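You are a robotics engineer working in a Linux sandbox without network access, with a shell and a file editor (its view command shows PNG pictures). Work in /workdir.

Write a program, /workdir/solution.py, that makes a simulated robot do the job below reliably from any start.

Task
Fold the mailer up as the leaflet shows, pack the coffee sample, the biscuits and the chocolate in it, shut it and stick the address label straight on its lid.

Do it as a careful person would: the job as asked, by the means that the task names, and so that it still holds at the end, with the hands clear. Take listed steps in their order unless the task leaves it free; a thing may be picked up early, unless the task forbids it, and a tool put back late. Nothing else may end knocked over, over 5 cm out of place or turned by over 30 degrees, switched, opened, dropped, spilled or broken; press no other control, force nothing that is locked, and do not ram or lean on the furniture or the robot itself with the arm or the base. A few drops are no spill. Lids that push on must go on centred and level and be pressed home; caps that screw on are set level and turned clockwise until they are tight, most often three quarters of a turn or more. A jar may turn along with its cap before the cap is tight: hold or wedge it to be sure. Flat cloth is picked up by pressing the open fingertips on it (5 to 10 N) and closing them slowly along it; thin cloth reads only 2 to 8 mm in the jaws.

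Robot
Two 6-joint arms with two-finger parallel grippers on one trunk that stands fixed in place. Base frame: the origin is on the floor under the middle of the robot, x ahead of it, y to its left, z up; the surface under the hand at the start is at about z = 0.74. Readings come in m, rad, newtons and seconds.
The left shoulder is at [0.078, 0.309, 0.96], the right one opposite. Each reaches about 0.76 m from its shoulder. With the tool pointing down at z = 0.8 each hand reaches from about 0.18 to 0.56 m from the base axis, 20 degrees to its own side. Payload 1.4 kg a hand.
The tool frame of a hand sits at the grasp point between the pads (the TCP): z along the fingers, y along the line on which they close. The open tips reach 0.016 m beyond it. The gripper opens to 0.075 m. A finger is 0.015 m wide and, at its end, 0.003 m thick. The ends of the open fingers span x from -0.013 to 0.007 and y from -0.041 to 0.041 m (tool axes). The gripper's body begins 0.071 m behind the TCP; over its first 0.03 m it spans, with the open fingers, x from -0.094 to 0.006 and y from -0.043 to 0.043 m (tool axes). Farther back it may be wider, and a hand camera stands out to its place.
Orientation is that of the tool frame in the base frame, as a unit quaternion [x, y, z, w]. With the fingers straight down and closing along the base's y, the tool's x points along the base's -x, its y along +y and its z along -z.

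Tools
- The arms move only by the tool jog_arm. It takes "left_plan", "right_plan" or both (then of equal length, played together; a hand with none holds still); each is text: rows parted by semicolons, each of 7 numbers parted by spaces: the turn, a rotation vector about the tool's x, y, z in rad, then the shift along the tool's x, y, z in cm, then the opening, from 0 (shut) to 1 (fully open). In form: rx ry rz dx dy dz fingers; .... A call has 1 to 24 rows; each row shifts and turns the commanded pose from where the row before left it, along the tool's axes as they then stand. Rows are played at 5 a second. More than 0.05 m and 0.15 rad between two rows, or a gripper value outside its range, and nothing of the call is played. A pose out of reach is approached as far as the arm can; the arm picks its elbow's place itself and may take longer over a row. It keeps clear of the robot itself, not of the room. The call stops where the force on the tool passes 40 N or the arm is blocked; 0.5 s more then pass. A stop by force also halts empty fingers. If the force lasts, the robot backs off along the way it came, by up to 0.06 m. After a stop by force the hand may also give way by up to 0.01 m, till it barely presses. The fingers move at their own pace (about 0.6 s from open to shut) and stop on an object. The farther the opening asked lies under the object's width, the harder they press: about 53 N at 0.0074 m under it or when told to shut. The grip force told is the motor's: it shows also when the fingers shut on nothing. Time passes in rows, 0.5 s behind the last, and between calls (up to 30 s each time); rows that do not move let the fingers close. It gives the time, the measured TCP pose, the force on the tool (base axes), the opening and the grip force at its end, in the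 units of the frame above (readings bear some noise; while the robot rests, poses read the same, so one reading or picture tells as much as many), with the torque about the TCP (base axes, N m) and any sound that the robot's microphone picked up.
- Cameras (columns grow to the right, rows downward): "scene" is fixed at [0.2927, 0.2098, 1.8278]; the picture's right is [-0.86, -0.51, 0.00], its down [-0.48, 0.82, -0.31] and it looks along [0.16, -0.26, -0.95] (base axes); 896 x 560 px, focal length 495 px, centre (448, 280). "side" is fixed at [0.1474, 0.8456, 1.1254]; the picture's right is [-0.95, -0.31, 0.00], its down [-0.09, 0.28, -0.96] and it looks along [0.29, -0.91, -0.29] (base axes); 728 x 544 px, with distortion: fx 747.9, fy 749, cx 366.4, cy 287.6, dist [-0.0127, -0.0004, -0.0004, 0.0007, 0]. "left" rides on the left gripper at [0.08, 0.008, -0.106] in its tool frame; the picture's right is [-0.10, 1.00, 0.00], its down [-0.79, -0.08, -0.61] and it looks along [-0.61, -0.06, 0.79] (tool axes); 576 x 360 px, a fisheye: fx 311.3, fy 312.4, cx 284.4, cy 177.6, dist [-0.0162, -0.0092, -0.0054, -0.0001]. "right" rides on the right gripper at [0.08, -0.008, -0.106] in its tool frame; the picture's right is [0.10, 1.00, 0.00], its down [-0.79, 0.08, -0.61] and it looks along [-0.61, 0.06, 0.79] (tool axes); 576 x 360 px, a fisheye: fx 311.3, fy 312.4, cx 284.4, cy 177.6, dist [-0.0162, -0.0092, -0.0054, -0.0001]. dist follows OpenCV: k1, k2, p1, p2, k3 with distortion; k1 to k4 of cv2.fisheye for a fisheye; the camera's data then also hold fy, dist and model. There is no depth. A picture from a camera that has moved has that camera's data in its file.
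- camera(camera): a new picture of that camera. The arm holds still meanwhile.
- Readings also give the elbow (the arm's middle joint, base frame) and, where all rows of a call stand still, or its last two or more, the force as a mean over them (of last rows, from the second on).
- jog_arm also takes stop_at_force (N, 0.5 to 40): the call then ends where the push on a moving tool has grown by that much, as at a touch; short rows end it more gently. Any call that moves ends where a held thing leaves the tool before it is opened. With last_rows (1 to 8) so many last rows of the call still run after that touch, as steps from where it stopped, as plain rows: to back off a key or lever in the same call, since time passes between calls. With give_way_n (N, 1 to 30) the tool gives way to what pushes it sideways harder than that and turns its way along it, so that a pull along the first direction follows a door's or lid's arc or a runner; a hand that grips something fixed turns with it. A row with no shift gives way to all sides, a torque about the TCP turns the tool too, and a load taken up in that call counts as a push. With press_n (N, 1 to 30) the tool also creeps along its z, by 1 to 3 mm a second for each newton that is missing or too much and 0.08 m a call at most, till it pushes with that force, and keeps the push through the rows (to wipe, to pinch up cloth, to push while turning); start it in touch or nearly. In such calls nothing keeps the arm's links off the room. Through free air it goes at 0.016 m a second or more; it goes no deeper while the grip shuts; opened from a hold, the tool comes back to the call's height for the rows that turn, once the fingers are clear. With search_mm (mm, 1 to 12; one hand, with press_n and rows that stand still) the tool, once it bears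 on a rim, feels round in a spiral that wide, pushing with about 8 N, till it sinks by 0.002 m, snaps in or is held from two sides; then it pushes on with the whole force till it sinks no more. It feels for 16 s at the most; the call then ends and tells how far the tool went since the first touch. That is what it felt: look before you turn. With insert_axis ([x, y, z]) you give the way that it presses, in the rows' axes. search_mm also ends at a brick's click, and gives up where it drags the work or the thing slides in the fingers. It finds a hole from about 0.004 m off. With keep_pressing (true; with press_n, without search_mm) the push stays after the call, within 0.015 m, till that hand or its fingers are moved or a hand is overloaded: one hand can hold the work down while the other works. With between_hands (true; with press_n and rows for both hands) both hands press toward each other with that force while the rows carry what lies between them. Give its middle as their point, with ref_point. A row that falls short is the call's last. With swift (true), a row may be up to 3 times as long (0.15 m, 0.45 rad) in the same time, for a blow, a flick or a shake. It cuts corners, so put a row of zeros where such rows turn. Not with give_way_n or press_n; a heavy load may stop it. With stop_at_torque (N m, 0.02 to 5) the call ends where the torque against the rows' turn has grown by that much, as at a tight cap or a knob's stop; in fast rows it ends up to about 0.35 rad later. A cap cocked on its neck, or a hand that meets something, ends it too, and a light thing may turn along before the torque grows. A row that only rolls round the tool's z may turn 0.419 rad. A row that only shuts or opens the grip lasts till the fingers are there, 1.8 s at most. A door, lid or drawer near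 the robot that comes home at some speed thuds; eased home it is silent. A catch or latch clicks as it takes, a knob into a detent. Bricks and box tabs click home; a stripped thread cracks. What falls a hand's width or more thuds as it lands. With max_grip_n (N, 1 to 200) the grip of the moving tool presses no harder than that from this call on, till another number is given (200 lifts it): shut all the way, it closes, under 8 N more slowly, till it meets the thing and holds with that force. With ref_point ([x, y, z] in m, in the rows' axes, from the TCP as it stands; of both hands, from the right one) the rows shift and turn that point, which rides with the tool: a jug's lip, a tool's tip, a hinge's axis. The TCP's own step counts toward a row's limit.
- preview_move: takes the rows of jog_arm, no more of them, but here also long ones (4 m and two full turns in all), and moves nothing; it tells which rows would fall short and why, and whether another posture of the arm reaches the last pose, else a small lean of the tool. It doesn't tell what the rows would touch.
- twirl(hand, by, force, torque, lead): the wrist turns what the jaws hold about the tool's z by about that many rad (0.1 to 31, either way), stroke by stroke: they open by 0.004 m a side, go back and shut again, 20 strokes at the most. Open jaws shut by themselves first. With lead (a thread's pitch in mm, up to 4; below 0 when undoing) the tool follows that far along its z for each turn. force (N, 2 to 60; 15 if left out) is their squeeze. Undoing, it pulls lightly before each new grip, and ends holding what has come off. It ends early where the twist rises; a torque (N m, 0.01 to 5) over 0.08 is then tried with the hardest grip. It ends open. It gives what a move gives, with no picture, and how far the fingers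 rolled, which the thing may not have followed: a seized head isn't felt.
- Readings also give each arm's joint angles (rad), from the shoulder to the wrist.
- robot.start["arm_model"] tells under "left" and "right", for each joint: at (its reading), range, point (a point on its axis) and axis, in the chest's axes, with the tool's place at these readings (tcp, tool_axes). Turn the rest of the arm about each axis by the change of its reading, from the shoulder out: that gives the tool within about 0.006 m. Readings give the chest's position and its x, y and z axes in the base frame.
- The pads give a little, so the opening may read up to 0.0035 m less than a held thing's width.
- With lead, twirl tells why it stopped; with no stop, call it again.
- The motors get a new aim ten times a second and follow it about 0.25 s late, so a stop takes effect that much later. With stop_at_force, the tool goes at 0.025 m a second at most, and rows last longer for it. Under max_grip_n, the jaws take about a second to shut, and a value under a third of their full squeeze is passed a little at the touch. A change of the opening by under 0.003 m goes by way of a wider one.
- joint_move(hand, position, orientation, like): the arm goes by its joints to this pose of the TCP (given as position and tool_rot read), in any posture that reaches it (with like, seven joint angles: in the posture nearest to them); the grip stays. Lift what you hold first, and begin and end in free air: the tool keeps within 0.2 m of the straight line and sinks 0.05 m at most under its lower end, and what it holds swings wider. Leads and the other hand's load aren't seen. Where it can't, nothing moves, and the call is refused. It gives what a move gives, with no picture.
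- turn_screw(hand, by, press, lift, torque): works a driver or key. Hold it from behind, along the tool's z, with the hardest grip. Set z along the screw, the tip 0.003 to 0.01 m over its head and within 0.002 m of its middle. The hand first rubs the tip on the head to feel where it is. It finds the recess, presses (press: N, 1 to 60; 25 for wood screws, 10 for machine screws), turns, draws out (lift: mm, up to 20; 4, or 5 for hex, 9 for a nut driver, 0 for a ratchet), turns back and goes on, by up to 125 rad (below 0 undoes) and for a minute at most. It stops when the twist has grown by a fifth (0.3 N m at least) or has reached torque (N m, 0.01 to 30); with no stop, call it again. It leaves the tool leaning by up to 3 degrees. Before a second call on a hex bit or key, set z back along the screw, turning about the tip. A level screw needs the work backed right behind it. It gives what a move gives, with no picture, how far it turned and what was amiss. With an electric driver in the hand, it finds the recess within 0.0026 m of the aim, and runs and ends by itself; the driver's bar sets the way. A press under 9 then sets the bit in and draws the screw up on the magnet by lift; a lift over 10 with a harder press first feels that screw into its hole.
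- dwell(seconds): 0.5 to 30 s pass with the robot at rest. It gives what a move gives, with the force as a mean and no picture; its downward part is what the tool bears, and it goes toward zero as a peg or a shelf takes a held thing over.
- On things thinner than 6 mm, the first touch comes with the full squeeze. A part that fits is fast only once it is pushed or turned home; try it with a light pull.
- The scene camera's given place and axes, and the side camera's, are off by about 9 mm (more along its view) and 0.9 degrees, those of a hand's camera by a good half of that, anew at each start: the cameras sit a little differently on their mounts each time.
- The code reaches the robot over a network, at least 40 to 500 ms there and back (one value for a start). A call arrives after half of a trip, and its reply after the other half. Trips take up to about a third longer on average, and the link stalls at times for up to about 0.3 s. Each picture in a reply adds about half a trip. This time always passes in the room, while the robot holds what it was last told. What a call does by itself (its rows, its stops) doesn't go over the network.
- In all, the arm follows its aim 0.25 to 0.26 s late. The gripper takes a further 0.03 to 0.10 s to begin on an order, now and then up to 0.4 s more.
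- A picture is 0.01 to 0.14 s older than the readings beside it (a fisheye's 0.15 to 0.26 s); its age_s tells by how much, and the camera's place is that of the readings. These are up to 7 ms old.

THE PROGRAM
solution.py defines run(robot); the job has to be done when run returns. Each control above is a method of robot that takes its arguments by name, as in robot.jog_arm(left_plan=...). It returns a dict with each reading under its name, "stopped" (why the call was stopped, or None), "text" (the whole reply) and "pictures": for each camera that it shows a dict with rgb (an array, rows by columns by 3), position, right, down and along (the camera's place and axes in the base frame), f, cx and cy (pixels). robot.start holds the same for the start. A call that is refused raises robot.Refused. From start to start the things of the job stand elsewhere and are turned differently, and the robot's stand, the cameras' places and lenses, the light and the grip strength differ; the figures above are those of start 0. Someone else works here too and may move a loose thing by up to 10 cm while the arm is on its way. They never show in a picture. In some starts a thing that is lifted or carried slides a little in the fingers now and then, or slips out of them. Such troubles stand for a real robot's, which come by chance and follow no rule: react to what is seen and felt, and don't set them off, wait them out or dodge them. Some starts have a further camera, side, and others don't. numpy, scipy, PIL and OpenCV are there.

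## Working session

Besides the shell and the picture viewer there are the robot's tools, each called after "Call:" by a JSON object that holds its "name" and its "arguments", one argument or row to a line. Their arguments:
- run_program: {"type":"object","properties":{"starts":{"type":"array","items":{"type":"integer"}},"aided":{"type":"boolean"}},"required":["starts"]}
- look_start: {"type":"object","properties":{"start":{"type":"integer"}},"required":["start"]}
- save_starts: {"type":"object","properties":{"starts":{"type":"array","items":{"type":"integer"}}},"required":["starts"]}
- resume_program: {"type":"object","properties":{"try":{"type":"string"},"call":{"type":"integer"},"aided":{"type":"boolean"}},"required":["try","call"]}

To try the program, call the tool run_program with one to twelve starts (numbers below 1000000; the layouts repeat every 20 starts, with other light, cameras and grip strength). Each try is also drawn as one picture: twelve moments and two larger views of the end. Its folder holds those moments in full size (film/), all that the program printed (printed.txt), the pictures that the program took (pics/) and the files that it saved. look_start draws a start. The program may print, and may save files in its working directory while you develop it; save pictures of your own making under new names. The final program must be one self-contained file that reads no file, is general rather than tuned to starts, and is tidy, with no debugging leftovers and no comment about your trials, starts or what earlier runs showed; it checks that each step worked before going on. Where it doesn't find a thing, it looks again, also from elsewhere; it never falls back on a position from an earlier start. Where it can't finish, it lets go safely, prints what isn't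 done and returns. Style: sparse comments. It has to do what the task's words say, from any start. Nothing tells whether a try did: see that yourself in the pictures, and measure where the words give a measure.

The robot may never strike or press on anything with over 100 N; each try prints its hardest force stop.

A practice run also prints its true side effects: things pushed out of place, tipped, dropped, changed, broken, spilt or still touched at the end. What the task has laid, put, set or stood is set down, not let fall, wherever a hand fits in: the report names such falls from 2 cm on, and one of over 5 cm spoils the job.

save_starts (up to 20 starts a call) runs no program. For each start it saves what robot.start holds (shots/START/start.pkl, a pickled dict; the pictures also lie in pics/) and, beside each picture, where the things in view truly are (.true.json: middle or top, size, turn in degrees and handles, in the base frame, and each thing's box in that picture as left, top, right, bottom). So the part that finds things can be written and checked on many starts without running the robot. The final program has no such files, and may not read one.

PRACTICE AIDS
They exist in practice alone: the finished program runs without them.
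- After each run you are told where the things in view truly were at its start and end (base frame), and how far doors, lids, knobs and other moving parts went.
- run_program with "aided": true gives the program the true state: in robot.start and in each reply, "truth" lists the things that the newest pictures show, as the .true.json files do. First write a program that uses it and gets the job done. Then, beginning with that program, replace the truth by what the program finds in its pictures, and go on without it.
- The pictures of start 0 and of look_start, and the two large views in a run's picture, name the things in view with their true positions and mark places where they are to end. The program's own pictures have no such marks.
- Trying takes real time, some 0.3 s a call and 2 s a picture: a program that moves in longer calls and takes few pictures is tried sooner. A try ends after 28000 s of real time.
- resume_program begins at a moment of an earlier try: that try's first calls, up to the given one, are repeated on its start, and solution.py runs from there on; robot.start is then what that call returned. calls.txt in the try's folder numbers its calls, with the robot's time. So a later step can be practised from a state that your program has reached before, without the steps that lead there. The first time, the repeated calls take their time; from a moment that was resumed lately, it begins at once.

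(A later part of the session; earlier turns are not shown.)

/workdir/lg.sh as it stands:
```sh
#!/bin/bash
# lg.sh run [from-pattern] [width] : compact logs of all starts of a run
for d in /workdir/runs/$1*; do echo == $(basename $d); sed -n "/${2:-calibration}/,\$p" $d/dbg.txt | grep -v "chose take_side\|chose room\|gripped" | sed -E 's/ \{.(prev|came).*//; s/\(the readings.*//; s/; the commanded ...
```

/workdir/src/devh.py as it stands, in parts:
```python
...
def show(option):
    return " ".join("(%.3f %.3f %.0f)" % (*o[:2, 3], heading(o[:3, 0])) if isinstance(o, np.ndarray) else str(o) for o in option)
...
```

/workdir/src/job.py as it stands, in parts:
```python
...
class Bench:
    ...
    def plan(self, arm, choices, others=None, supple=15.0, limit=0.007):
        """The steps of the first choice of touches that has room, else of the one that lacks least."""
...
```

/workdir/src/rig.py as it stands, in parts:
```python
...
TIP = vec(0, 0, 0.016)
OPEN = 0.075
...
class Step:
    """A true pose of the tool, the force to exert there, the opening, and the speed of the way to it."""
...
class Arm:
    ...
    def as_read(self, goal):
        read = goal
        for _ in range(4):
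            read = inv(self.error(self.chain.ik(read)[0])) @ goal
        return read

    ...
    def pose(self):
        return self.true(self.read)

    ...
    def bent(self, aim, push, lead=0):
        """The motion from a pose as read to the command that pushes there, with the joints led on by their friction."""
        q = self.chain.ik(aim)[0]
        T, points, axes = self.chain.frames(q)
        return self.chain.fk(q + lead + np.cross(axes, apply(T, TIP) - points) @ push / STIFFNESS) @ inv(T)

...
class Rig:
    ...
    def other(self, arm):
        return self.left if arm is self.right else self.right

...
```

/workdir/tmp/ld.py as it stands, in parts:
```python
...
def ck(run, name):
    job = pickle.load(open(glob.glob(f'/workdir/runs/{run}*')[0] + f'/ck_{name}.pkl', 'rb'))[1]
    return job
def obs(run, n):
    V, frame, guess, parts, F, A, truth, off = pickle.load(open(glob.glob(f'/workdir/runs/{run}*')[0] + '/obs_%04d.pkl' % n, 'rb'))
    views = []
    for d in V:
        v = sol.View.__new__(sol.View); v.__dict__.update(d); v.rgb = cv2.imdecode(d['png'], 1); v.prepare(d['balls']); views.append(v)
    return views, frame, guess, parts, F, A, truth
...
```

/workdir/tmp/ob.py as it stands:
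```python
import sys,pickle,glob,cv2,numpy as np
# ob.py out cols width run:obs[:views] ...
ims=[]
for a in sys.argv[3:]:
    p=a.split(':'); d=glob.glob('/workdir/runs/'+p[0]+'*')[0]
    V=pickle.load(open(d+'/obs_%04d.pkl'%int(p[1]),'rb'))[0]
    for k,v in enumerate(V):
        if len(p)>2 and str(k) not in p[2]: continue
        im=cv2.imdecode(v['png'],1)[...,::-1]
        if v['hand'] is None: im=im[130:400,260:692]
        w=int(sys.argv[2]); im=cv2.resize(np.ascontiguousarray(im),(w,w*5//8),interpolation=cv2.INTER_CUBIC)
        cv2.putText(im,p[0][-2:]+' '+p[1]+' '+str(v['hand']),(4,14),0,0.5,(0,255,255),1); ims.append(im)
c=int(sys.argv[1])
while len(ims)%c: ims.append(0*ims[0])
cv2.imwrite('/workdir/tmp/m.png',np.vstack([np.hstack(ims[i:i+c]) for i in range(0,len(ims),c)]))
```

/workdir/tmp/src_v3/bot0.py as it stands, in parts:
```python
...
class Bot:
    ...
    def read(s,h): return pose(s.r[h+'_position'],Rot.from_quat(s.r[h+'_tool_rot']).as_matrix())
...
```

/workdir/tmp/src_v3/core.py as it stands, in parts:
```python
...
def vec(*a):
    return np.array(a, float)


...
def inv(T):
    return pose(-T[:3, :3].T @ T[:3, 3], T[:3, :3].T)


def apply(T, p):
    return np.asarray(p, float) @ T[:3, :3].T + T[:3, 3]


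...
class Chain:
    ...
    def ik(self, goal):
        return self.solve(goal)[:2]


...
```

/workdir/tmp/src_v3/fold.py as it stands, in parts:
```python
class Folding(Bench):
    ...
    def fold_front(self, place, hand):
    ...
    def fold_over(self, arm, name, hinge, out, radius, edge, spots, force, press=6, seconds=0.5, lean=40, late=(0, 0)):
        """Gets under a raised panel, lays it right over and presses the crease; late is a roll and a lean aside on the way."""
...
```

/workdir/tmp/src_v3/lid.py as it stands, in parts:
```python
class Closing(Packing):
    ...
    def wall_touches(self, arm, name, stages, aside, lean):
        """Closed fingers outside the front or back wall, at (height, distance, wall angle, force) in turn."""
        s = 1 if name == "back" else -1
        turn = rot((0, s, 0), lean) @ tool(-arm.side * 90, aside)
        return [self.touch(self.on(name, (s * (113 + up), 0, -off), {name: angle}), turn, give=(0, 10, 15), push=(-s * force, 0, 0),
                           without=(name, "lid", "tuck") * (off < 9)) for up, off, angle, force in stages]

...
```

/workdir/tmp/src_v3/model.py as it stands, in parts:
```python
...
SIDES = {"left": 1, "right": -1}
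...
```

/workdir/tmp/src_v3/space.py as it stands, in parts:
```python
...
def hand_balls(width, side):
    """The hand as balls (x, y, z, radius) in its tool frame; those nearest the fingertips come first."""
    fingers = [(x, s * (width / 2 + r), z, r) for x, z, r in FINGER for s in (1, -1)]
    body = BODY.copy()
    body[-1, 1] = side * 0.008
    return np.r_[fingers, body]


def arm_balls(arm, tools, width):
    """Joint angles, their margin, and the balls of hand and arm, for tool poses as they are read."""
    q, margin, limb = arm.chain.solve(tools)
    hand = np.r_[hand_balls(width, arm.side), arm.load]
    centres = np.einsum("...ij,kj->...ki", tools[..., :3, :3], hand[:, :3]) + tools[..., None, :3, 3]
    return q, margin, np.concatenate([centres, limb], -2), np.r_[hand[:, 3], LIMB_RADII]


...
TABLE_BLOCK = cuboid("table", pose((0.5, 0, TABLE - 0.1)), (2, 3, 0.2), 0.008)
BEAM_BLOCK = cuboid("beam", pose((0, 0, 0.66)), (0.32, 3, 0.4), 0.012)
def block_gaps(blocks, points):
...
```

View /workdir/tmp/m2.png

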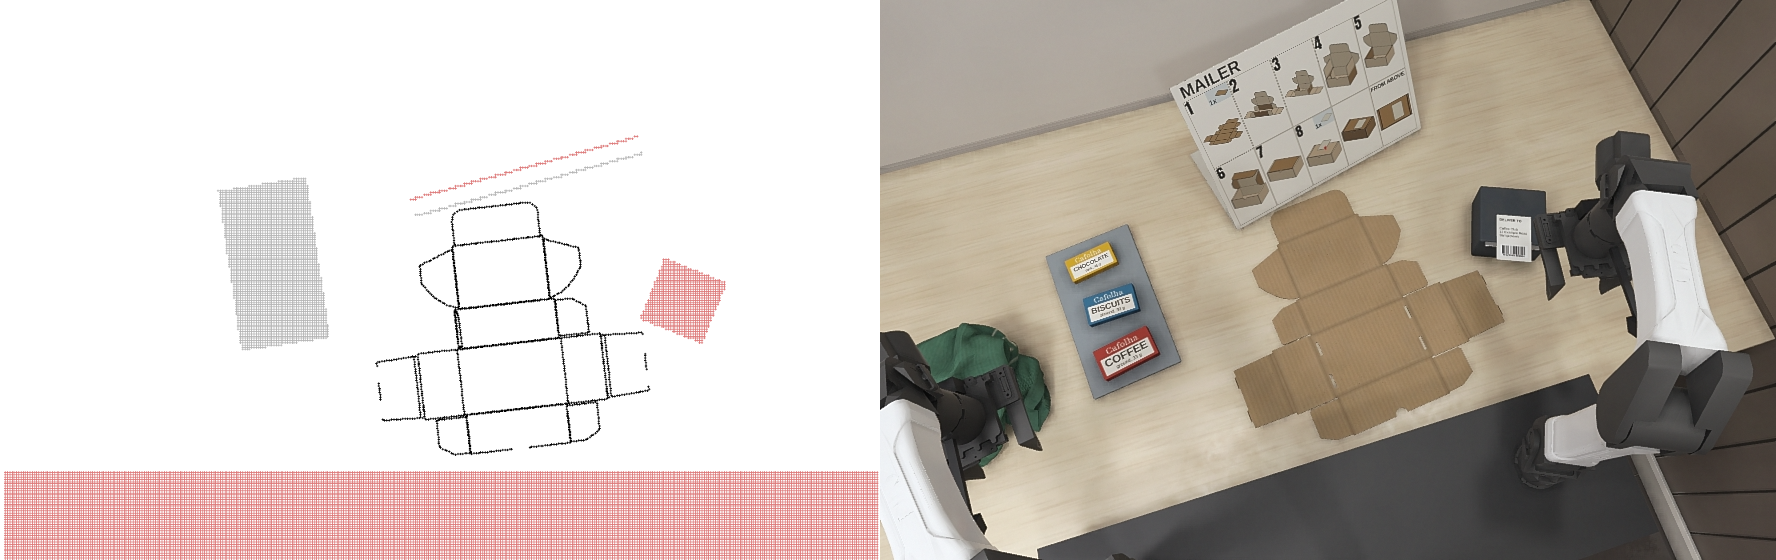

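```bash
cd /workdir && ./lg.sh 082_start37 "CHECKPOINT fold_back " 170 | sed 's/(the readings.*//' | cut -c1-150 | head -50;  ./lg.sh 082_start38 "CHECKPOINT fold_back " 150 | head -36; sed -n 350,360p runs/082_start37/calls.txt | cut -c1-250
```

```text
== 082_start37
[241] CHECKPOINT fold_back t=326 real=861 pics=49
[242] chose fold_front 1 (0.375 -0.035 0) left lack 1.5
[275] see (0.376 -0.038 -0) err [-0.5 -0.5] -0.3 724/839 back=42/40
[300] see (0.379 -0.034 -0) err [-10.6 -0.7] 0.5 350/539 floor=38 tilt 36
[335] see (0.383 -0.032 -0) err [-0.4 -0.2] -0.5 913/1070 front=37/37 floor=0 back=41/40 Lfear=-2/0 Rfear=0/0
[358] STOPPED stopped in row 5 (left hand): the force on the tool passed its limit at 40 N
[358] MISHAP the front flap does not stand a move ended early: stopped in row 5 (left hand): the force on the tool passed its limit at 40 N
[370] see (0.383 -0.031 -0) err [-0.2 -0.1] -0.4 953/1111 front=37 floor=-1 back=41 Lfear=-1/0 Rfear=1/0
[395] STOPPED stopped in row 4 (left hand): the force on the tool passed its limit at 40 N
[395] MISHAP the front flap does not stand a move ended early: stopped in row 4 (left hand): the force on the tool passed its limit at 40 N
[407] see (0.383 -0.031 -0) err [-0.2 -0.] -0.4 940/1106 front=37 floor=-1 back=41 Lfear=-0/0 Rfear=1/0
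[430] STOPPED stopped in row 4 (left hand): the force on the tool passed its limit at 40 N
[430] MISHAP the front flap does not stand a move ended early: stopped in row 4 (left hand): the force on the tool passed its limit at 40 N
[442] see (0.383 -0.031 -0) err [-0.2 0.1] 0.5 948/1113 front=37 floor=-1 back=41 Lfear=-0/0 Rfear=1/0
[471] over l tip [-16. 47.2 25.] miss [-8.8 -2.6 13.7] w 0.1 f [-7. 6. 27.]
[477] see (0.383 -0.031 -1) err [-0.4 0.2] 0.3 605/762 front=93/93 floor=0 back=41/40 Lfear=-43/-43 Rfear=-44/-43
[495] see (0.383 -0.031 -1) err [-0.5 0.1] 0.3 581/719 Lfear=88/88 front=87/87
[495] plan work sweep_ear right lack 2.7 right front ear choice 0
[526] CRASH TimeoutError('stage too long') ['fold_up:2207', 'attempt:2196', 'fold_front:1542', 'until:1309', '<lambda>:1542', 'sweep_ear:1645', 'work:
[526] END real=1745 pics=93
== 082_start38
[282] CHECKPOINT fold_back t=302 real=836 pics=52
[283] chose fold_front 4 (0.375 -0.035 -9) right lack 3.6
[304] see (0.374 -0.036 -9) err [0.9 -0.5] -0.3 654/774 back=40/39
[323] see (0.373 -0.037 -9) err [-10.5 1.3] -0.3 573/707 floor=36 tilt 36
[354] see (0.377 -0.038 -9) err [0.5 -0.3] 0.1 827/960 front=38/37 floor=-1 back=38/38 Rfear=3/0 Lfear=0/0
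[378] STOPPED stopped in row 4 (right hand): the force on the tool passed its limit at 40 N
[378] MISHAP the front flap does not stand a move ended early: stopped in row 4 (right hand): the force on the tool passed its limit at 40 N
[390] see (0.377 -0.038 -9) err [0.5 -0.3] -0.0 935/1069 front=38 floor=-2 back=38 Rfear=1/0 Lfear=1/0
[414] STOPPED stopped in row 4 (right hand): the force on the tool passed its limit at 40 N
[414] MISHAP the front flap does not stand a move ended early: stopped in row 4 (right hand): the force on the tool passed its limit at 40 N
[428] see (0.377 -0.038 -9) err [0.6 -0.4] -0.0 941/1077 front=38 floor=-2 back=38 Rfear=1/0 Lfear=1/0
[458] over r tip [-16.5 -52.3 21.4] miss [-9.1 -2.3 10.1] w 0.2 f [-7. -4. 29.]
[464] see (0.378 -0.039 -9) err [1. -0.8] 0.1 492/596 front=93/93 floor=0 back=38/38 Rfear=-41/-43 Lfear=-43/-43
[464] plan work sweep_ear right lack 2.6 right front ear choice 0
[482] see (0.377 -0.038 -9) err [0.7 -0.5] 0.1 541/767 Rfear=88/84 front=85/86
[482] plan work sweep_ear left lack 2.4 left front ear choice 0
[521] see (0.377 -0.039 -9) err [0.6 -0.8] 0.2 702/827 Lfear=88/88 front=85/86
[529] CHECKPOINT fold_front_right t=633 real=1567 pics=93
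[530] chose fold_side 2 (0.377 -0.039 -9) left lack 0.7
[552] see (0.380 -0.037 -10) err [1.1 -0.7] 0.1 584/623 back=91/90 Louter=0 Ltop=0 Linner=0
[565] probe nudged [1.6 2.1] front=92 back=90 Lfear=88 Rfear=84
[595] see (0.379 -0.035 -11) err [0.5 0.6] 0.4 374/484 back=91/90 Louter=46 Ltop=34/32 Linner=7/10 Rbear=96/88
[607] STOPPED stopped in row 6 (left hand): the held thing left the tool
[612] seat 0 l tip [11.7 90.7 22.1] miss [-3.3 -0.5 9.2] w 8.5 f [-8. 6. 24.]
[620] TEXT heard: click, click
[620] seat 2 l tip [7.7 90.8 7.9] miss [-7.3 -0.4 -4.9] w 9.2 f [-1. -0. 22.]
[628] see (0.376 -0.032 -11) err [-5.2 0.4] 1.4 128/317 Louter=89/90 Ltop=82/80 Linner=99/99 Rbear=96/86
[631] see (0.378 -0.033 -12) err [-3.7 -0.4] 0.9 204/261 Rbear=96/86 WIDE
[631] see (0.381 -0.033 -13) err [-0.9 -0.2] 0.3 197/256 Rbear=92/86 WIDE
[643] see (0.382 -0.032 -13) err [0.9 -0.2] -0.0 806/954 back=85 front=91 lid=-5/-0 Rbear=96/87 tuck=5/-0
[643] CHECKPOINT fold_side_left t=777 real=1989 pics=113
[644] chose fold_side 0 (0.390 -0.035 0) right lack 0.1
[653] see (0.383 -0.032 -13) err [1.2 -0.6] 0.1 361/449 tuck=5/-0
[675] see (0.392 -0.032 -0) err [0.6 0.6] -0.4 526/644 back=85/83 Router=1 Rtop=-2 Rinner=-0 Rbear=96/87
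[701] see (0.390 -0.032 1) err [-0.6 -3.2] 0.6 327/490 back=85/83 Router=46 Rtop=45 Rinner=7/2
350 467.2 s preview_move
351 468.3 s jog_arm
352 468.6 s camera
353 469.1 s camera
354 469.6 s camera
355 471.0 s preview_move
356 474.0 s jog_arm
357 474.4 s preview_move
358 476.1 s jog_arm
359 477.0 s preview_move
360 482.4 s jog_arm
```

```bash
cd /workdir/tmp && cat > t1.py <<'EOF'
from ld import *
for run,n,hand in (('082_start37',354,'left'),('082_start38',374,'right'),('082_start24',None,None),('082_start29',None,None)):
    import re
    txt=open(f'/workdir/runs/{run}/dbg.txt').read()
    hand=re.search(r'chose fold_front.*\) (\w+)',txt).group(1)
    job = ck(run,'fold_back')
    m=re.findall(r'\[(\d+)\]  see.* front=(\d+)/',txt)[0]
    views,frame,guess,parts,F,A,truth=obs(run,int(m[0]))
    job.frame=F; job.angles.update(A); job.angles['floor']=0
    arm=job.rig.arms[hand]; s=SIDES[hand]
    print(run,hand,show([F]),A['front'])
    class Stop(Exception): pass
    def work(arm,choices,spots,force=20):
        steps=job.plan(arm,choices(),[])
        Fi=inv(job.frame)
        for st_ in steps[:6]:
            T=Fi@st_.pose
            hb=hand_balls(0,arm.side); c=apply(st_.pose,hb[:,:3])
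            r=arm.as_read(st_.pose); _,_,cen,rad=arm_balls(arm,r,0); cen=apply(st_.pose@inv(r),cen)
            gb=block_gaps([BEAM_BLOCK],cen)[0]-rad; gt=block_gaps([TABLE_BLOCK],cen)[0]-rad
            print('  tip',apply(T,TIP)*1e3,'z',T[:3,2]*100,'y',T[:3,1]*100,'beam %.1f #%d'%(gb.min()*1e3,gb.argmin()),'table %.1f #%d'%(gt.min()*1e3,gt.argmin()),'q',np.degrees(arm.chain.ik(r)[0]).round())
        raise Stop
    job.work=work
    try: job.fold_over(arm, "front", vec(-0.059, s * 0.05, 0), vec(-1, 0, 0), 0.053, 0.07, [], 3.0, 18, 3.0, 35, (s * 90, -s * 15))
    except Stop: pass
EOF
python3 t1.py
```

```text
082_start37 left (0.384 -0.031 0) 36.9
  tip [-141.   50.   30.] z [ 27.9  24.8 -92.8] y [89.4 28.6 34.5] beam 19.0 #48 table 30.5 #3 q [ 65.  44.  94.  52. 110.  -3.]
  tip [-137.   50.    6.] z [ 30.9  21.  -92.8] y [92.4 16.7 34.5] beam 17.3 #48 table 6.5 #3 q [ 66.  46.  98.  43. 111. -10.]
  tip [-118.   50.    5.] z [ 45.8   6.  -88.7] y [87.9 11.6 46.2] beam 14.8 #72 table 5.6 #1 q [ 66.  39. 112.  24. 116. -17.]
  tip [-103.8   50.    28.6] z [ 56.7  -1.9 -82.3] y [81.6 14.8 55.9] beam 25.1 #65 table 28.5 #1 q [ 66.  33. 119.  15. 121. -18.]
  tip [-99.3  50.   34.6] z [ 54.   -4.1 -84. ] y [80.5 31.5 50.2] beam 21.3 #65 table 34.1 #1 q [ 64.  31. 119.  15. 118. -12.]
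  tip [-85.   50.   46.3] z [ 47.1 -10.1 -87.6] y [68.2 67.2 28.9] beam 16.2 #65 table 45.3 #1 q [ 56.  26. 118.  17. 109.   5.]
082_start38 right (0.377 -0.038 -9) 37.0
  tip [-141.  -50.   30.] z [ 26.3 -36.8 -89.2] y [-91.1  20.9 -35.5] beam 15.6 #50 table 30.0 #2 q [ 66.  45.  99.  56. 110.   7.]
  tip [-137.  -50.    6.] z [ 30.9 -33.  -89.2] y [-93.1   8.9 -35.5] beam 11.7 #50 table 6.0 #2 q [ 67.  46. 103.  48. 112.   1.]
  tip [-118.  -50.    5.] z [ 33.4 -16.8 -92.8] y [-93.7   4.5 -34.5] beam 23.9 #50 table 5.5 #2 q [ 64.  38. 114.  33. 111.  -9.]
  tip [-103.7  -50.    28.7] z [ 42.8 -13.2 -89.4] y [-87.9  16.9 -44.5] beam 26.9 #65 table 29.3 #2 q [ 64.  33. 117.  31. 116.  -3.]
  tip [-99.3 -50.   34.6] z [ 38.   -8.2 -92.1] y [-86.2  32.9 -38.5] beam 26.6 #65 table 35.2 #0 q [ 60.  29. 118.  30. 112.   1.]
  tip [-85.  -50.   46.3] z [ 36.7  -2.8 -93. ] y [-68.2  67.2 -28.9] beam 18.6 #65 table 46.2 #0 q [ 54.  25. 120.  28. 110.  17.]
082_start24 right (0.400 -0.095 -0) 36.4
  tip [-141.  -50.   30.] z [ 45.8  -6.  -88.7] y [-87.9  11.6 -46.2] beam 15.0 #50 table 30.6 #0 q [ 59.  16. 144.   9. 115. -23.]
  tip [-137.  -50.    6.] z [ 45.8  -6.  -88.7] y [-87.9  11.6 -46.2] beam 14.5 #72 table 6.6 #0 q [ 58.  22. 144.   2. 115. -24.]
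  tip [-118.  -50.    5.] z [ 45.8  -6.  -88.7] y [-87.9  11.6 -46.2] beam 24.7 #72 table 5.6 #0 q [ 54.  24. 142.   1. 114. -28.]
  tip [-104.   -50.    28.2] z [ 56.9   1.7 -82.2] y [-81.6  13.7 -56.2] beam 32.7 #72 table 28.1 #0 q [ 54.  17. 149.  -8. 117. -31.]
  tip [-99.3 -50.   34.6] z [ 54.    4.1 -84. ] y [-80.5  31.5 -50.2] beam 37.3 #65 table 34.1 #0 q [ 50.  14. 147.  -5. 113. -24.]
  tip [-85.  -50.   46.3] z [ 47.1  10.1 -87.6] y [-68.2  67.2 -28.9] beam 32.2 #65 table 45.3 #0 q [ 40.  10. 142.   2. 103.  -9.]
082_start29 right (0.375 -0.070 -1) 37.1
  tip [-141.  -50.   30.] z [ 24.4 -28.3 -92.8] y [-84.9  40.  -34.5] beam 17.0 #50 table 30.5 #2 q [ 63.  31. 117.  38. 110.   1.]
  tip [-137.  -50.    6.] z [ 27.9 -24.8 -92.8] y [-89.4  28.6 -34.5] beam 11.0 #65 table 6.5 #2 q [ 64.  34. 121.  29. 111.  -6.]
  tip [-118.  -50.    5.] z [ 33.9  -4.5 -94. ] y [-93.2  12.3 -34.2] beam 22.7 #50 table 6.0 #0 q [ 61.  25. 134.  11. 109. -23.]
  tip [-103.7  -50.    28.8] z [ 45.5   3.9 -88.9] y [-88.3  14.8 -44.5] beam 26.6 #50 table 28.9 #0 q [ 61.  17. 140.   5. 113. -24.]
  tip [-99.3 -50.   34.6] z [ 53.   11.1 -84. ] y [-84.   20.7 -50.2] beam 23.1 #65 table 34.1 #0 q [ 62.  14. 146.  -4. 115. -23.]
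  tip [-85.  -50.   46.3] z [ 45.4  16.1 -87.6] y [-76.4  57.7 -28.9] beam 17.3 #65 table 45.3 #0 q [ 51.   9. 142.   1. 105.  -9.]
```

```bash
cd /workdir && ./lg.sh 082_start31 "CHECKPOINT fold_front" 150 | grep -v "^.[0-9]*. see.*WIDE" | head -40;  ./lg.sh 082_start33 "CHECKPOINT fold_front" 150 | head -42
```

```text
== 082_start31
[489] CHECKPOINT fold_front_left t=600 real=1542 pics=84
[490] chose fold_side 6 (0.365 -0.035 -18) left lack 1.2
[530] see (0.366 -0.038 -18) err [0.6 -0.2] -0.5 680/848 back=40/39
[555] see (0.374 -0.035 -22) err [1. -0.7] -0.4 256/338 back=105/89 Louter=1 Ltop=-1 Linner=1 Rbear=96/86 lid=-2/-34
[571] probe nudged [6.7 4.6] front=92 back=90 Lfear=87 Rfear=86
[571] plan raise_side act left lack 11.6 tuck choice 0
[571] MISHAP the left wall is not locked the left hand has no room (tuck)
[576] see (0.383 -0.034 -27) err [0.5 -0.2] -1.0 502/734 Louter=-2 Ltop=1 Linner=2 Rbear=96/82 back=105/90 lid=-2/-16
[580] see (0.383 -0.034 -26) err [1.1 -0.7] -0.8 472/752 back=80/90 Louter=-0 Ltop=-0 Linner=0 Rbear=96/82 lid=-2/-16
[594] probe nudged [5.4 2.4] front=92 back=90 Lfear=87 Rfear=86
[623] see (0.395 -0.037 -33) err [-0. -0.9] -0.6 520/778 back=80/90 Louter=44 Ltop=36/33 Linner=8/9 Rbear=96/76
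[639] seat 0 l tip [18.4 90.3 15.8] miss [3.5 -0.9 3.1] w 16.2 f [3. -2. 18.]
[644] STOPPED stopped in row 2 (left hand): the held thing left the tool
[647] STOPPED stopped in row 1 (left hand): the held thing left the tool
[651] seat 0 l tip [9.6 94. 12.3] miss [-5.3 2.8 -0.4] w 11.4 f [-1. 1. 24.]
[659] force {'l': array([-7., 4., 29.])} move
[659] seat 0 l tip [4.3 94.8 10.1] miss [-10.6 3.6 -2.5] w 8.8 f [-7. 4. 29.]
[670] see (0.393 -0.034 -32) err [0.3 -0.7] 0.2 369/532 Louter=50/51 Ltop=47/45 Linner=65/65 Rbear=96/76
[674] see (0.394 -0.034 -33) err [0.8 -0.8] 0.1 375/527 back=80 Louter=51/51 Ltop=47/45 Linner=64/65 Rbear=96/76
[684] probe nudged [2. 1.] front=92 back=90 Lfear=88 Rfear=85
[697] STOPPED stopped in row 18 (left hand): the force on the tool passed its limit at 40 N
[697] MISHAP the left wall is not locked a move ended early: stopped in row 18 (left hand): the force on the tool passed its limit at 40 N
[709] see (0.392 -0.033 -34) err [0.2 -1.3] -0.4 575/1058 Louter=49 Ltop=38 Linner=53 Rbear=96/76 Rfear=87/81 lid=-2/-14
[746] see (0.363 -0.040 -18) err [0.8 0.4] -0.9 692/860 back=43/43 Rbear=77/90
[746] plan approach take_side right lack 2.8 beam choice 2
[757] see (0.363 -0.040 -18) err [0.8 0.4] -0.9 539/678 Rbear=77/90
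[772] see (0.361 -0.045 -18) err [0.5 0.8] -0.8 538/600 back=89/90 Louter=49 Ltop=37 Linner=52 Rbear=77/89
[773] PREVIEW left hand would fall short: row 23 (row 23: the arm would meet the other arm; short by 0.014 m and 0.052 rad; no clear posture reaches t
[783] PREVIEW left hand would fall short: row 7 (row 7: the arm would meet the other arm; short by 0.009 m and 0.017 rad; another posture of the arm r
[788] probe nudged [-0.2 -0.9] front=91 back=91 Lfear=88 Rfear=81
[788] plan approach roll_side left lack 4.9 left inner choice 0
[803] seat 0 l tip [32.5 73.7 36.8] miss [17.5 -17.5 24.1] w 69.1 f [-6. 4. 23.]
[811] seat 0 l tip [25. 77.3 30.2] miss [10.1 -13.9 17.5] w 68.3 f [-4. 2. 26.]
[819] STOPPED stopped in row 8 (left hand): the arm was blocked
[819] MISHAP the left wall is not locked a move ended early: stopped in row 8 (left hand): the arm was blocked
[820] STAGE FAILED the left hand has no free way
[820] CRASH Failed('the left hand has no free way') ['fold_up:2209', 'attempt:2199', 'clear:1418', 'park:1341', 'go:1334']
[820] END real=2593 pics=134
== 082_start33
[455] CHECKPOINT fold_front_right t=642 real=1880 pics=87
[456] chose fold_side 1 (0.371 -0.055 15) right lack 3.0
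[465] see (0.378 -0.048 14) err [18.1 7.1] 0.1 170/615 Lfear=97/82 back=31/38 front=93/86 tilt 36
[468] see (0.378 -0.049 14) err [18. 6.6] 0.2 343/1103 back=-1/38 WIDE tilt 36
[468] see (0.377 -0.049 14) err [17.9 6.4] 0.4 397/1099 back=-7/38 lid=5/-0 Lwing=9/0 WIDE tilt 36
[468] see (0.356 -0.056 14) err [-3.7 -0.8] 0.1 580/1010 front=92/86 Lfear=92/82 WIDE tilt 36
[468] plan approach take_side left lack 10.7 left front ear choice 0
[468] MISHAP the right wall is not locked the left hand has no room (left front ear)
[473] see (0.356 -0.056 14) err [-3.5 -0.9] 0.2 717/1302 Router=-3/0 Rtop=3/-0 Rinner=3/-0 front=92/86 tilt 36
[476] see (0.356 -0.057 14) err [-3.6 -1.6] -0.0 786/1249 front=94/86 Louter=-8/0 Router=-7/0 WIDE tilt 36
[476] see (0.379 -0.054 14) err [19.1 1.6] 0.1 511/1328 front=81/86 Louter=66/0 Ltop=45/0 Linner=72/-0 Rfear=94/89 WIDE tilt 36
[476] see (0.351 -0.057 14) err [-8.8 -1.8] 0.1 1020/1266 WIDE tilt 36
[476] chose <lambda> 0 left left lack 0.0
[486] see (0.351 -0.056 13) err [-8.9 -0.8] -0.2 502/609 Lbear=77/84 tilt 36
[514] see (0.346 -0.052 13) err [-0. 0.5] -0.4 778/902 floor=-1 back=36/38 Lbear=77/90
[524] see (0.346 -0.053 13) err [-0.5 -0.3] -0.2 447/560 Lbear=77/90
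[553] see (0.361 -0.052 14) err [-0.9 0.1] -0.3 756/903 back=36/38 Lbear=77/90
[562] see (0.361 -0.052 14) err [-0.9 0.4] -0.3 418/552 Lbear=77/90
[576] see (0.361 -0.050 14) err [-0.2 0.5] -0.2 582/706 back=88/89 Router=2 Rtop=-1 Rinner=-1 Lbear=77/89
[587] PREVIEW right hand would fall short: row 2, 3, 4, 5, 6 (row 2: the arm would meet the other arm; short by 0.006 m and 0.017 rad; no clear postur
[589] PREVIEW right hand would fall short: row 1, 2, 3, 4 (row 1: the arm would meet the other arm; short by 0.013 m and 0.035 rad; no clear posture r
[590] PREVIEW right hand would fall short: row 1, 2, 3 (row 1: the arm would meet the other arm; short by 0.019 m and 0.07 rad; no clear posture reach
[591] PREVIEW right hand would fall short: row 1, 2 (row 1: the arm would meet the other arm; short by 0.024 m and 0.07 rad; no clear posture reaches 
[592] PREVIEW right hand would fall short: row 1 (row 1: the arm would meet the other arm; short by 0.029 m and 0.07 rad; no clear posture reaches the
[593] PREVIEW right hand would fall short: row 1 (row 1: the arm would meet the other arm; short by 0.047 m and 0.087 rad; no clear posture reaches th
[594] PREVIEW right hand would fall short: row 1 (row 1: the arm would meet the other arm; short by 0.032 m and 0.07 rad; no clear posture reaches the
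[595] PREVIEW right hand would fall short: row 1 (row 1: the arm would meet the other arm; short by 0.021 m and 0.052 rad; no clear posture reaches th
[596] PREVIEW right hand would fall short: row 1 (row 1: the arm would meet the other arm; short by 0.008 m and 0.035 rad; no clear posture reaches th
[596] MISHAP the right wall is not locked a move ended early: the arm has no room
[603] see (0.362 -0.049 15) err [-0.2 0.9] -0.5 578/718 Router=1 Rtop=-1 Rinner=-1 Lbear=77/89
[607] see (0.362 -0.049 15) err [-0. 0.9] -0.4 583/713 back=87/89 Router=1 Rtop=-1 Rinner=-0 Lbear=77/89
[620] PREVIEW right hand would fall short: row 2, 3, 4 (row 2: the arm would meet the other arm; short by 0.007 m and 0.017 rad; no clear posture reac
[622] PREVIEW right hand would fall short: row 1, 2, 3, 4 (row 1: the arm would meet the other arm; short by 0.011 m and 0.035 rad; no clear posture r
[623] PREVIEW right hand would fall short: row 1, 2, 3 (row 1: the arm would meet the other arm; short by 0.018 m and 0.052 rad; no clear posture reac
[624] PREVIEW right hand would fall short: row 1, 2 (row 1: the arm would meet the other arm; short by 0.022 m and 0.052 rad; no clear posture reaches
[625] PREVIEW right hand would fall short: row 1 (row 1: the arm would meet the other arm; short by 0.028 m and 0.07 rad; no clear posture reaches the
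[626] PREVIEW right hand would fall short: row 1 (row 1: the arm would meet the other arm; short by 0.045 m and 0.087 rad; no clear posture reaches th
[627] PREVIEW right hand would fall short: row 1 (row 1: the arm would meet the other arm; short by 0.03 m and 0.07 rad; no clear posture reaches the 
[628] PREVIEW right hand would fall short: row 1 (row 1: the arm would meet the other arm; short by 0.02 m and 0.052 rad; no clear posture reaches the
[629] PREVIEW right hand would fall short: row 1 (row 1: the arm would meet the other arm; short by 0.007 m and 0.035 rad; no clear posture reaches th
[629] MISHAP the right wall is not locked a move ended early: the arm has no room
```

```bash
cd /workdir && ls runs/082_start31/obs_0[5-7]* | sed 's/.*obs_//' | tr '\n' ' '; python3 tmp/ob.py 3 640 082_start31:530:0 082_start31:555:0 082_start31:623:0 082_start33:465:0 082_start33:576:0 082_start33:455:0 2>&1 | tail -3; ls runs/082_start33/obs_04* | sed 's/.*obs_//' | tr '\n' ' '
```

```text
0500.pkl 0530.pkl 0541.pkl 0555.pkl 0576.pkl 0580.pkl 0623.pkl 0670.pkl 0674.pkl 0709.pkl 0712.pkl 0722.pkl 0746.pkl 0757.pkl 0772.pkl     V=pickle.load(open(d+'/obs_%04d.pkl'%int(p[1]),'rb'))[0]
                  ~~~~^^^^^^^^^^^^^^^^^^^^^^^^^^^^^^^^^^
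FileNotFoundError: [Errno 2] No such file or directory: '/workdir/runs/082_start33/obs_0455.pkl'
0421.pkl 0444.pkl 0447.pkl 0465.pkl 0468.pkl 0473.pkl 0476.pkl 0486.pkl 
```

```bash
cd /workdir && python3 tmp/ob.py 3 640 082_start31:530:0 082_start31:555:0 082_start31:623:0 082_start33:447:0 082_start33:465:0 082_start33:576:0 2>&1 | tail -3
```

```text
(no output)
```

View /workdir/tmp/m.png

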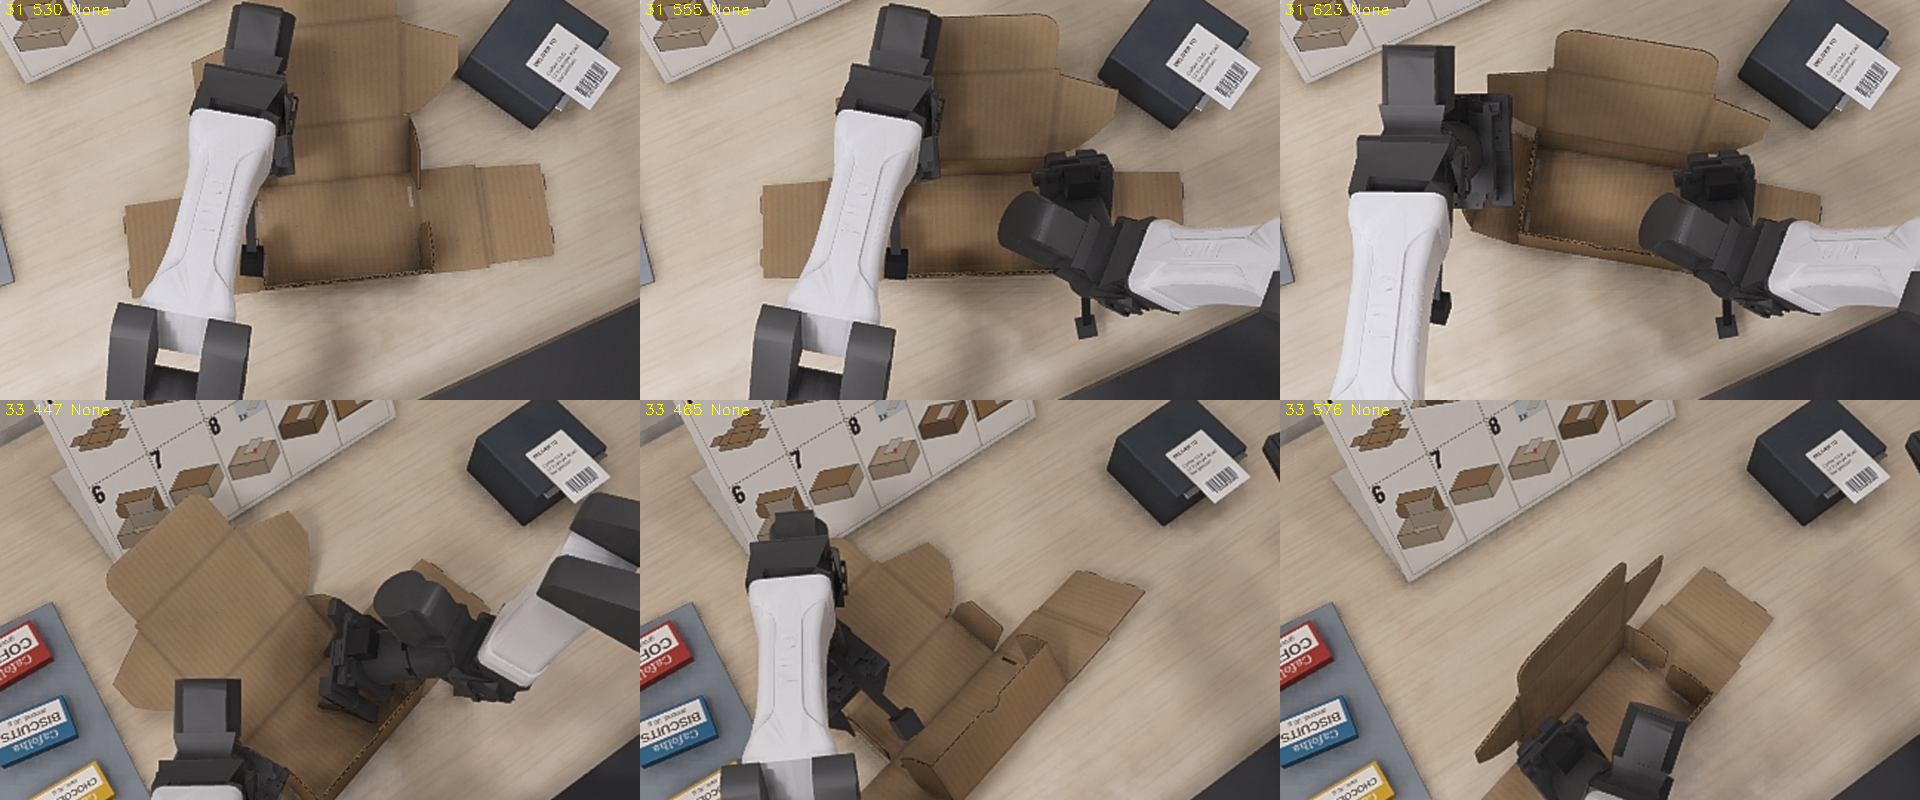

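```bash
cd /workdir && grep -n "PREVIEW" runs/082_start*/dbg.txt runs/080_start*/dbg.txt | sed -E 's/runs\/(08.)_start//; s/\/dbg.txt:[0-9]+:/ /' | cut -c1-175 | awk '{k=$1; c[k]++; if (c[k]<=3) print}'; sed -n 577,590p runs/082_start33/calls.txt | tr '\n' ';'; cat src/core.py | sed -n 75,171p
```

```text
21 [263] PREVIEW right hand would fall short: row 3 (row 3: the arm would meet the robot's body; short by 0.003 m and 0.0 rad; no clear posture reaches the last pose from here
24 [502] PREVIEW left hand would fall short: row 21 (row 21: the arm would meet the other arm; short by 0.006 m and 0.017 rad; no clear posture reaches the last pose from here
24 [506] PREVIEW left hand would fall short: row 1 (row 1: the arm would meet the other arm; short by 0.022 m and 0.052 rad; no clear posture reaches the last pose from here; 
24 [507] PREVIEW left hand would fall short: row 1 (row 1: the arm would meet the other arm; short by 0.036 m and 0.087 rad; no clear posture reaches the last pose from here; 
31 [773] PREVIEW left hand would fall short: row 23 (row 23: the arm would meet the other arm; short by 0.014 m and 0.052 rad; no clear posture reaches the last pose from here
31 [783] PREVIEW left hand would fall short: row 7 (row 7: the arm would meet the other arm; short by 0.009 m and 0.017 rad; another posture of the arm reaches the last pose)
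33 [587] PREVIEW right hand would fall short: row 2, 3, 4, 5, 6 (row 2: the arm would meet the other arm; short by 0.006 m and 0.017 rad; no clear posture reaches the last pos
33 [589] PREVIEW right hand would fall short: row 1, 2, 3, 4 (row 1: the arm would meet the other arm; short by 0.013 m and 0.035 rad; no clear posture reaches the last pose f
33 [590] PREVIEW right hand would fall short: row 1, 2, 3 (row 1: the arm would meet the other arm; short by 0.019 m and 0.07 rad; no clear posture reaches the last pose from 
31 [715] PREVIEW right hand would fall short: row 8 (row 8: the arm would meet the robot's body; short by 0.003 m and 0.017 rad; no clear posture reaches the last pose from he
577 814.7 s preview_move;578 820.1 s jog_arm;579 820.3 s preview_move;580 823.4 s jog_arm;581 823.5 s preview_move;582 824.4 s jog_arm;583 825.2 s jog_arm;584 825.3 s preview_move;585 826.2 s jog_arm;586 827.1 s jog_arm;587 827.3 s preview_move;588 828.1 s jog_arm;589 828.3 s preview_move;590 828.5 s preview_move;
class Chain:
    """Kinematics of one arm; the dummy third joint is left out."""

    def __init__(self, model, chest):
        keep = [0, 1, 3, 4, 5, 6]
        self.q0 = np.array(model["at"])[keep]
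        self.lo, self.hi = np.array(model["range"])[keep].T
        self.point = np.array(model["point"])[keep] + chest
        self.axis = np.array([unit(model["axis"][k]) for k in keep])
        self.T0 = pose(np.array(model["tcp"]) + chest, Rot.from_matrix(np.array(model["tool_axes"]).T).as_matrix())

    def frames(self, q):
        Rs = Rot.from_rotvec(self.axis * (q - self.q0)[:, None]).as_matrix()
        T, points, axes = np.eye(4), [], []
        for R, p, a in zip(Rs, self.point, self.axis):
            points.append(T[:3, :3] @ p + T[:3, 3])
            axes.append(T[:3, :3] @ a)
            T = T @ pose(p - R @ p, R)
        return T @ self.T0, np.array(points), np.array(axes)

    def fk(self, q):
        q = np.asarray(q)
        T = self.T0
        for k in range(5, -1, -1):
            R = Rot.from_rotvec(np.outer(q[..., k] - self.q0[k], self.axis[k])).as_matrix()
            T = pose(self.point[k] - R @ self.point[k], R) @ T
        return T.reshape(*q.shape[:-1], 4, 4)

    def solve(self, goal):
        """For tool poses: joint angles (elbow up), their margin to the limits, and points along the arm."""
        R = goal[..., :3, :3]
        x, z = R[..., 0], R[..., 2]
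        root = vec(*self.point[0, :2], self.point[1, 2])
        w = goal[..., :3, 3] - R @ vec(0.044, 0, 0.1665) - root
        yaw = np.arctan2(w[..., 1], w[..., 0])
        out = np.stack([np.cos(yaw), np.sin(yaw), 0 * yaw], -1)
        across = np.cross(UP, out)
        pitch = np.arctan2(-z[..., 2], dot(z, out))
        link = out * np.cos(pitch)[..., None] - UP * np.sin(pitch)[..., None]
        fore_end = w - 0.074 * link
        r, h = dot(fore_end, out) - 0.02, fore_end[..., 2]
        upper, fore, span = 0.264, 0.2522, np.hypot(r, h)
        bend = np.arccos(np.clip((span ** 2 - upper ** 2 - fore ** 2) / (2 * upper * fore), -1, 1))
        q2 = np.arctan2(r, h) - np.arctan2(fore * np.sin(bend), upper + fore * np.cos(bend))
        q3 = bend + 0.24
        front = np.cross(across, link)
        roll = np.arctan2(dot(np.cross(front, x), z), dot(front, x))
        side = self.axis[0, 2]
        swing = np.pi / 2 - side * np.arcsin(np.clip(dot(z, across), -1, 1))
        q = np.stack([side * yaw, q2, q3, pitch + np.pi / 2 - q2 - q3, swing, side * roll], -1)
        margin = np.minimum(np.minimum(q - self.lo, self.hi - q).min(-1), (upper + fore - 0.008 - span) * 10)
        elbow = out * (0.02 + upper * np.sin(q2))[..., None] + UP * (upper * np.cos(q2))[..., None]
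        limb = [elbow + s * (fore_end - elbow) for s in np.linspace(0, 1, 6)]
        limb += [w, w - 0.06 * front, fore_end - 0.045 * front + 0.02 * link, 0.7 * elbow, 0.4 * elbow]
        return q, margin, root + np.stack(limb, -2)

    def ik(self, goal):
        return self.solve(goal)[:2]


class Camera:
    def __init__(self, pic):
        self.rgb = pic.get("rgb")
        R = np.array([pic["right"], pic["down"], pic["along"]], float).T
        self.T = pose(pic["position"], Rot.from_matrix(R).as_matrix())
        self.f = vec(pic["f"], pic.get("fy", pic["f"]))
        self.c = vec(pic["cx"], pic["cy"])
        self.model = pic.get("model")
        self.dist = np.array(pic.get("dist", np.zeros(5)), float)

    def pixels(self, local):
        x = local[..., :2]
        if self.model == "fisheye":
            r = np.linalg.norm(x, axis=-1) + 1e-12
            t = np.arctan2(r, local[..., 2])
            k, t2 = self.dist, np.minimum(t * t, 2.0)
            x = x * (t * (1 + t2 * (k[0] + t2 * (k[1] + t2 * (k[2] + t2 * k[3])))) / r)[..., None]
        else:
            x = x / np.maximum(local[..., 2:], 1e-6)
            r2 = np.minimum((x * x).sum(-1, keepdims=True), 2.0)
            x = x * (1 + r2 * (self.dist[0] + r2 * self.dist[1]))
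        return x * self.f + self.c

    def project(self, points, T=None):
        return self.pixels(apply(inv(self.T if T is None else T), points))

    def rays(self, px):
        x = (np.asarray(px, float) - self.c) / self.f
        r = np.linalg.norm(x, axis=-1, keepdims=True) + 1e-12
        t, k = r.copy(), self.dist
        for _ in range(8):
            t2 = t * t
            t = r / (1 + t2 * (k[0] + t2 * (k[1] + (t2 * (k[2] + t2 * k[3]) if self.model == "fisheye" else 0))))
        if self.model != "fisheye":
            t = np.arctan(t)
        return np.concatenate([x / r * np.sin(t), np.cos(t)], -1)
```

```bash
cd /workdir/tmp && cat > t1.py <<'EOF'
from ld import *
def state(run, ckn, n):
    job = ck(run,ckn)
    views,frame,guess,parts,F,A,truth=obs(run,n)
    job.frame=F; job.angles.update(A); job.angles['floor']=0
    for v in views[1:]:
        a=job.rig.arms[v.hand]; a.read=a.aim=v.tool; a.q=v.q; a.width=v.width; a.grip=v.width/OPEN
    return job
if __name__=='__main__':
  for run,ckn,n,hand in (('082_start33','fold_front_right',576,'right'),('082_start31','fold_front_left',772,'left')):
    job=state(run,ckn,n)
    arm=job.rig.arms[hand]; other=job.rig.other(arm); other.holding=Step(other.goal)
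    now=86
    stages = (27, 25, now, 0), (2, 12, now, 0), (2, 4, 88, 1), (2, 3, 93, 3), (2, 14, now, 0)
    steps = job.plan(arm, (job.wall_touches(arm, "front", stages, aside, lean) for lean in (20, 12, 30, 5) for aside in (30, 40, 20, 48)))
    _,_,co,ro=arm_balls(other,other.read,other.width)
    print(np.degrees(other.q).round(), 'n hand balls', len(hand_balls(0,1)))
    for s in steps:
        r=arm.as_read(s.pose); q,_,c,ra=arm_balls(arm,arm.bent(r,s.push)@r,0)
        d=cdist(c,co)-ra[:,None]-ro
        o=np.argsort(d.ravel())[:5]
        print(np.degrees(q).round(), [(int(i//len(co)),int(i%len(co)),round(float(d.ravel()[i])*1e3)) for i in o])
    print(c[-11:]*1e3); print(co[-11:]*1e3)
EOF
V=1 python3 t1.py
```

```text
Traceback (most recent call last):
  File "/workdir/tmp/t1.py", line 15, in <module>
    steps = job.plan(arm, (job.wall_touches(arm, "front", stages, aside, lean) for lean in (20, 12, 30, 5) for aside in (30, 40, 20, 48)))
  File "solution.py", line 1271, in plan
    note("  plan", sys._getframe(1).f_code.co_name, sys._getframe(2).f_code.co_name, arm.name, "lack %.1f" % (best[0] * 1e3), best[1], "choice", best[3]) if VERBOSE or self.rig.robot and best[0] > 0.002 else None
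                                                    ~~~~~~~~~~~~~^^^
ValueError: call stack is not deep enough
```

```bash
cd /workdir/tmp && python3 t1.py
```

```text
[ 56.  31. 124.  -1. 135.  59.] n hand balls 66
[ 28.   5. 152.  -7.  47. -73.] [(47, 73, 14), (54, 73, 17), (45, 73, 25), (46, 73, 27), (55, 73, 33)]
[ 30.  11. 150. -12.  53. -72.] [(54, 73, 14), (47, 73, 16), (55, 73, 28), (46, 73, 29), (59, 73, 29)]
[ 27.  15. 142.  -1.  48. -84.] [(47, 73, 12), (54, 73, 13), (46, 73, 23), (55, 73, 24), (59, 73, 26)]
[ 24.  18. 139.  -2.  42. -88.] [(47, 73, 15), (46, 73, 22), (54, 73, 25), (55, 73, 30), (45, 73, 31)]
[ 30.  11. 150. -12.  53. -72.] [(54, 73, 14), (47, 73, 17), (55, 73, 29), (46, 73, 30), (59, 73, 30)]
[[ 121.6 -263.9 1219.1]
 [ 145.  -250.3 1176.5]
 [ 168.3 -236.6 1133.9]
 [ 191.7 -222.9 1091.4]
 [ 215.1 -209.3 1048.8]
 [ 238.4 -195.6 1006.2]
 [ 270.9 -176.7  942.5]
 [ 315.5 -150.6  972.9]
 [ 280.6 -170.9 1011.8]
 [ 103.2 -274.7 1141.4]
 [  84.7 -285.5 1063.7]]
[[ 146.7  172.  1187.2]
 [ 164.6  145.5 1148.2]
 [ 182.5  119.1 1109.1]
 [ 200.5   92.6 1070.1]
 [ 218.4   66.1 1031.1]
 [ 236.3   39.6  992.1]
 [ 254.6   12.5  925.8]
 [ 284.8  -32.1  952.3]
 [ 263.8   -1.1  994.1]
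 [ 120.7  210.4 1119.1]
 [  94.8  248.9 1050.9]]
[ 44.  20. 143. -14. 128.  51.] n hand balls 66
[ 51.  10. 137.  -3.  68. -50.] [(56, 73, 15), (46, 73, 22), (46, 72, 32), (44, 73, 33), (53, 73, 37)]
[ 49.  17. 136.  -8.  67. -51.] [(56, 73, 16), (46, 73, 25), (73, 73, 27), (46, 72, 29), (55, 73, 35)]
[ 46.  18. 136. -13.  61. -54.] [(46, 73, 18), (56, 73, 18), (47, 73, 30), (55, 73, 32), (44, 73, 33)]
[ 43.  20. 131.  -8.  57. -64.] [(46, 73, 11), (56, 73, 15), (47, 73, 22), (44, 73, 26), (55, 73, 27)]
[ 48.  18. 135.  -4.  62. -60.] [(56, 73, 18), (46, 73, 29), (73, 73, 30), (46, 72, 34), (55, 73, 39)]
[[ 127.5  226.3 1211.6]
 [ 150.1  201.6 1173.9]
 [ 172.7  176.8 1136.2]
 [ 195.3  152.1 1098.5]
 [ 217.9  127.4 1060.8]
 [ 240.5  102.7 1023. ]
 [ 267.    73.8  960.3]
 [ 301.3   36.2  992.1]
 [ 273.4   66.7 1030. ]
 [ 107.2  248.4 1136.1]
 [  87.   270.5 1060.6]]
[[ 138.3 -224.6 1208.7]
 [ 156.8 -206.8 1165.3]
 [ 175.3 -188.9 1121.9]
 [ 193.8 -171.1 1078.5]
 [ 212.3 -153.3 1035.1]
 [ 230.8 -135.4  991.7]
 [ 258.5 -108.9  928.4]
 [ 295.4  -73.2  959.5]
 [ 266.  -101.6  997.9]
 [ 114.8 -247.2 1134.1]
 [  91.3 -269.8 1059.5]]
```

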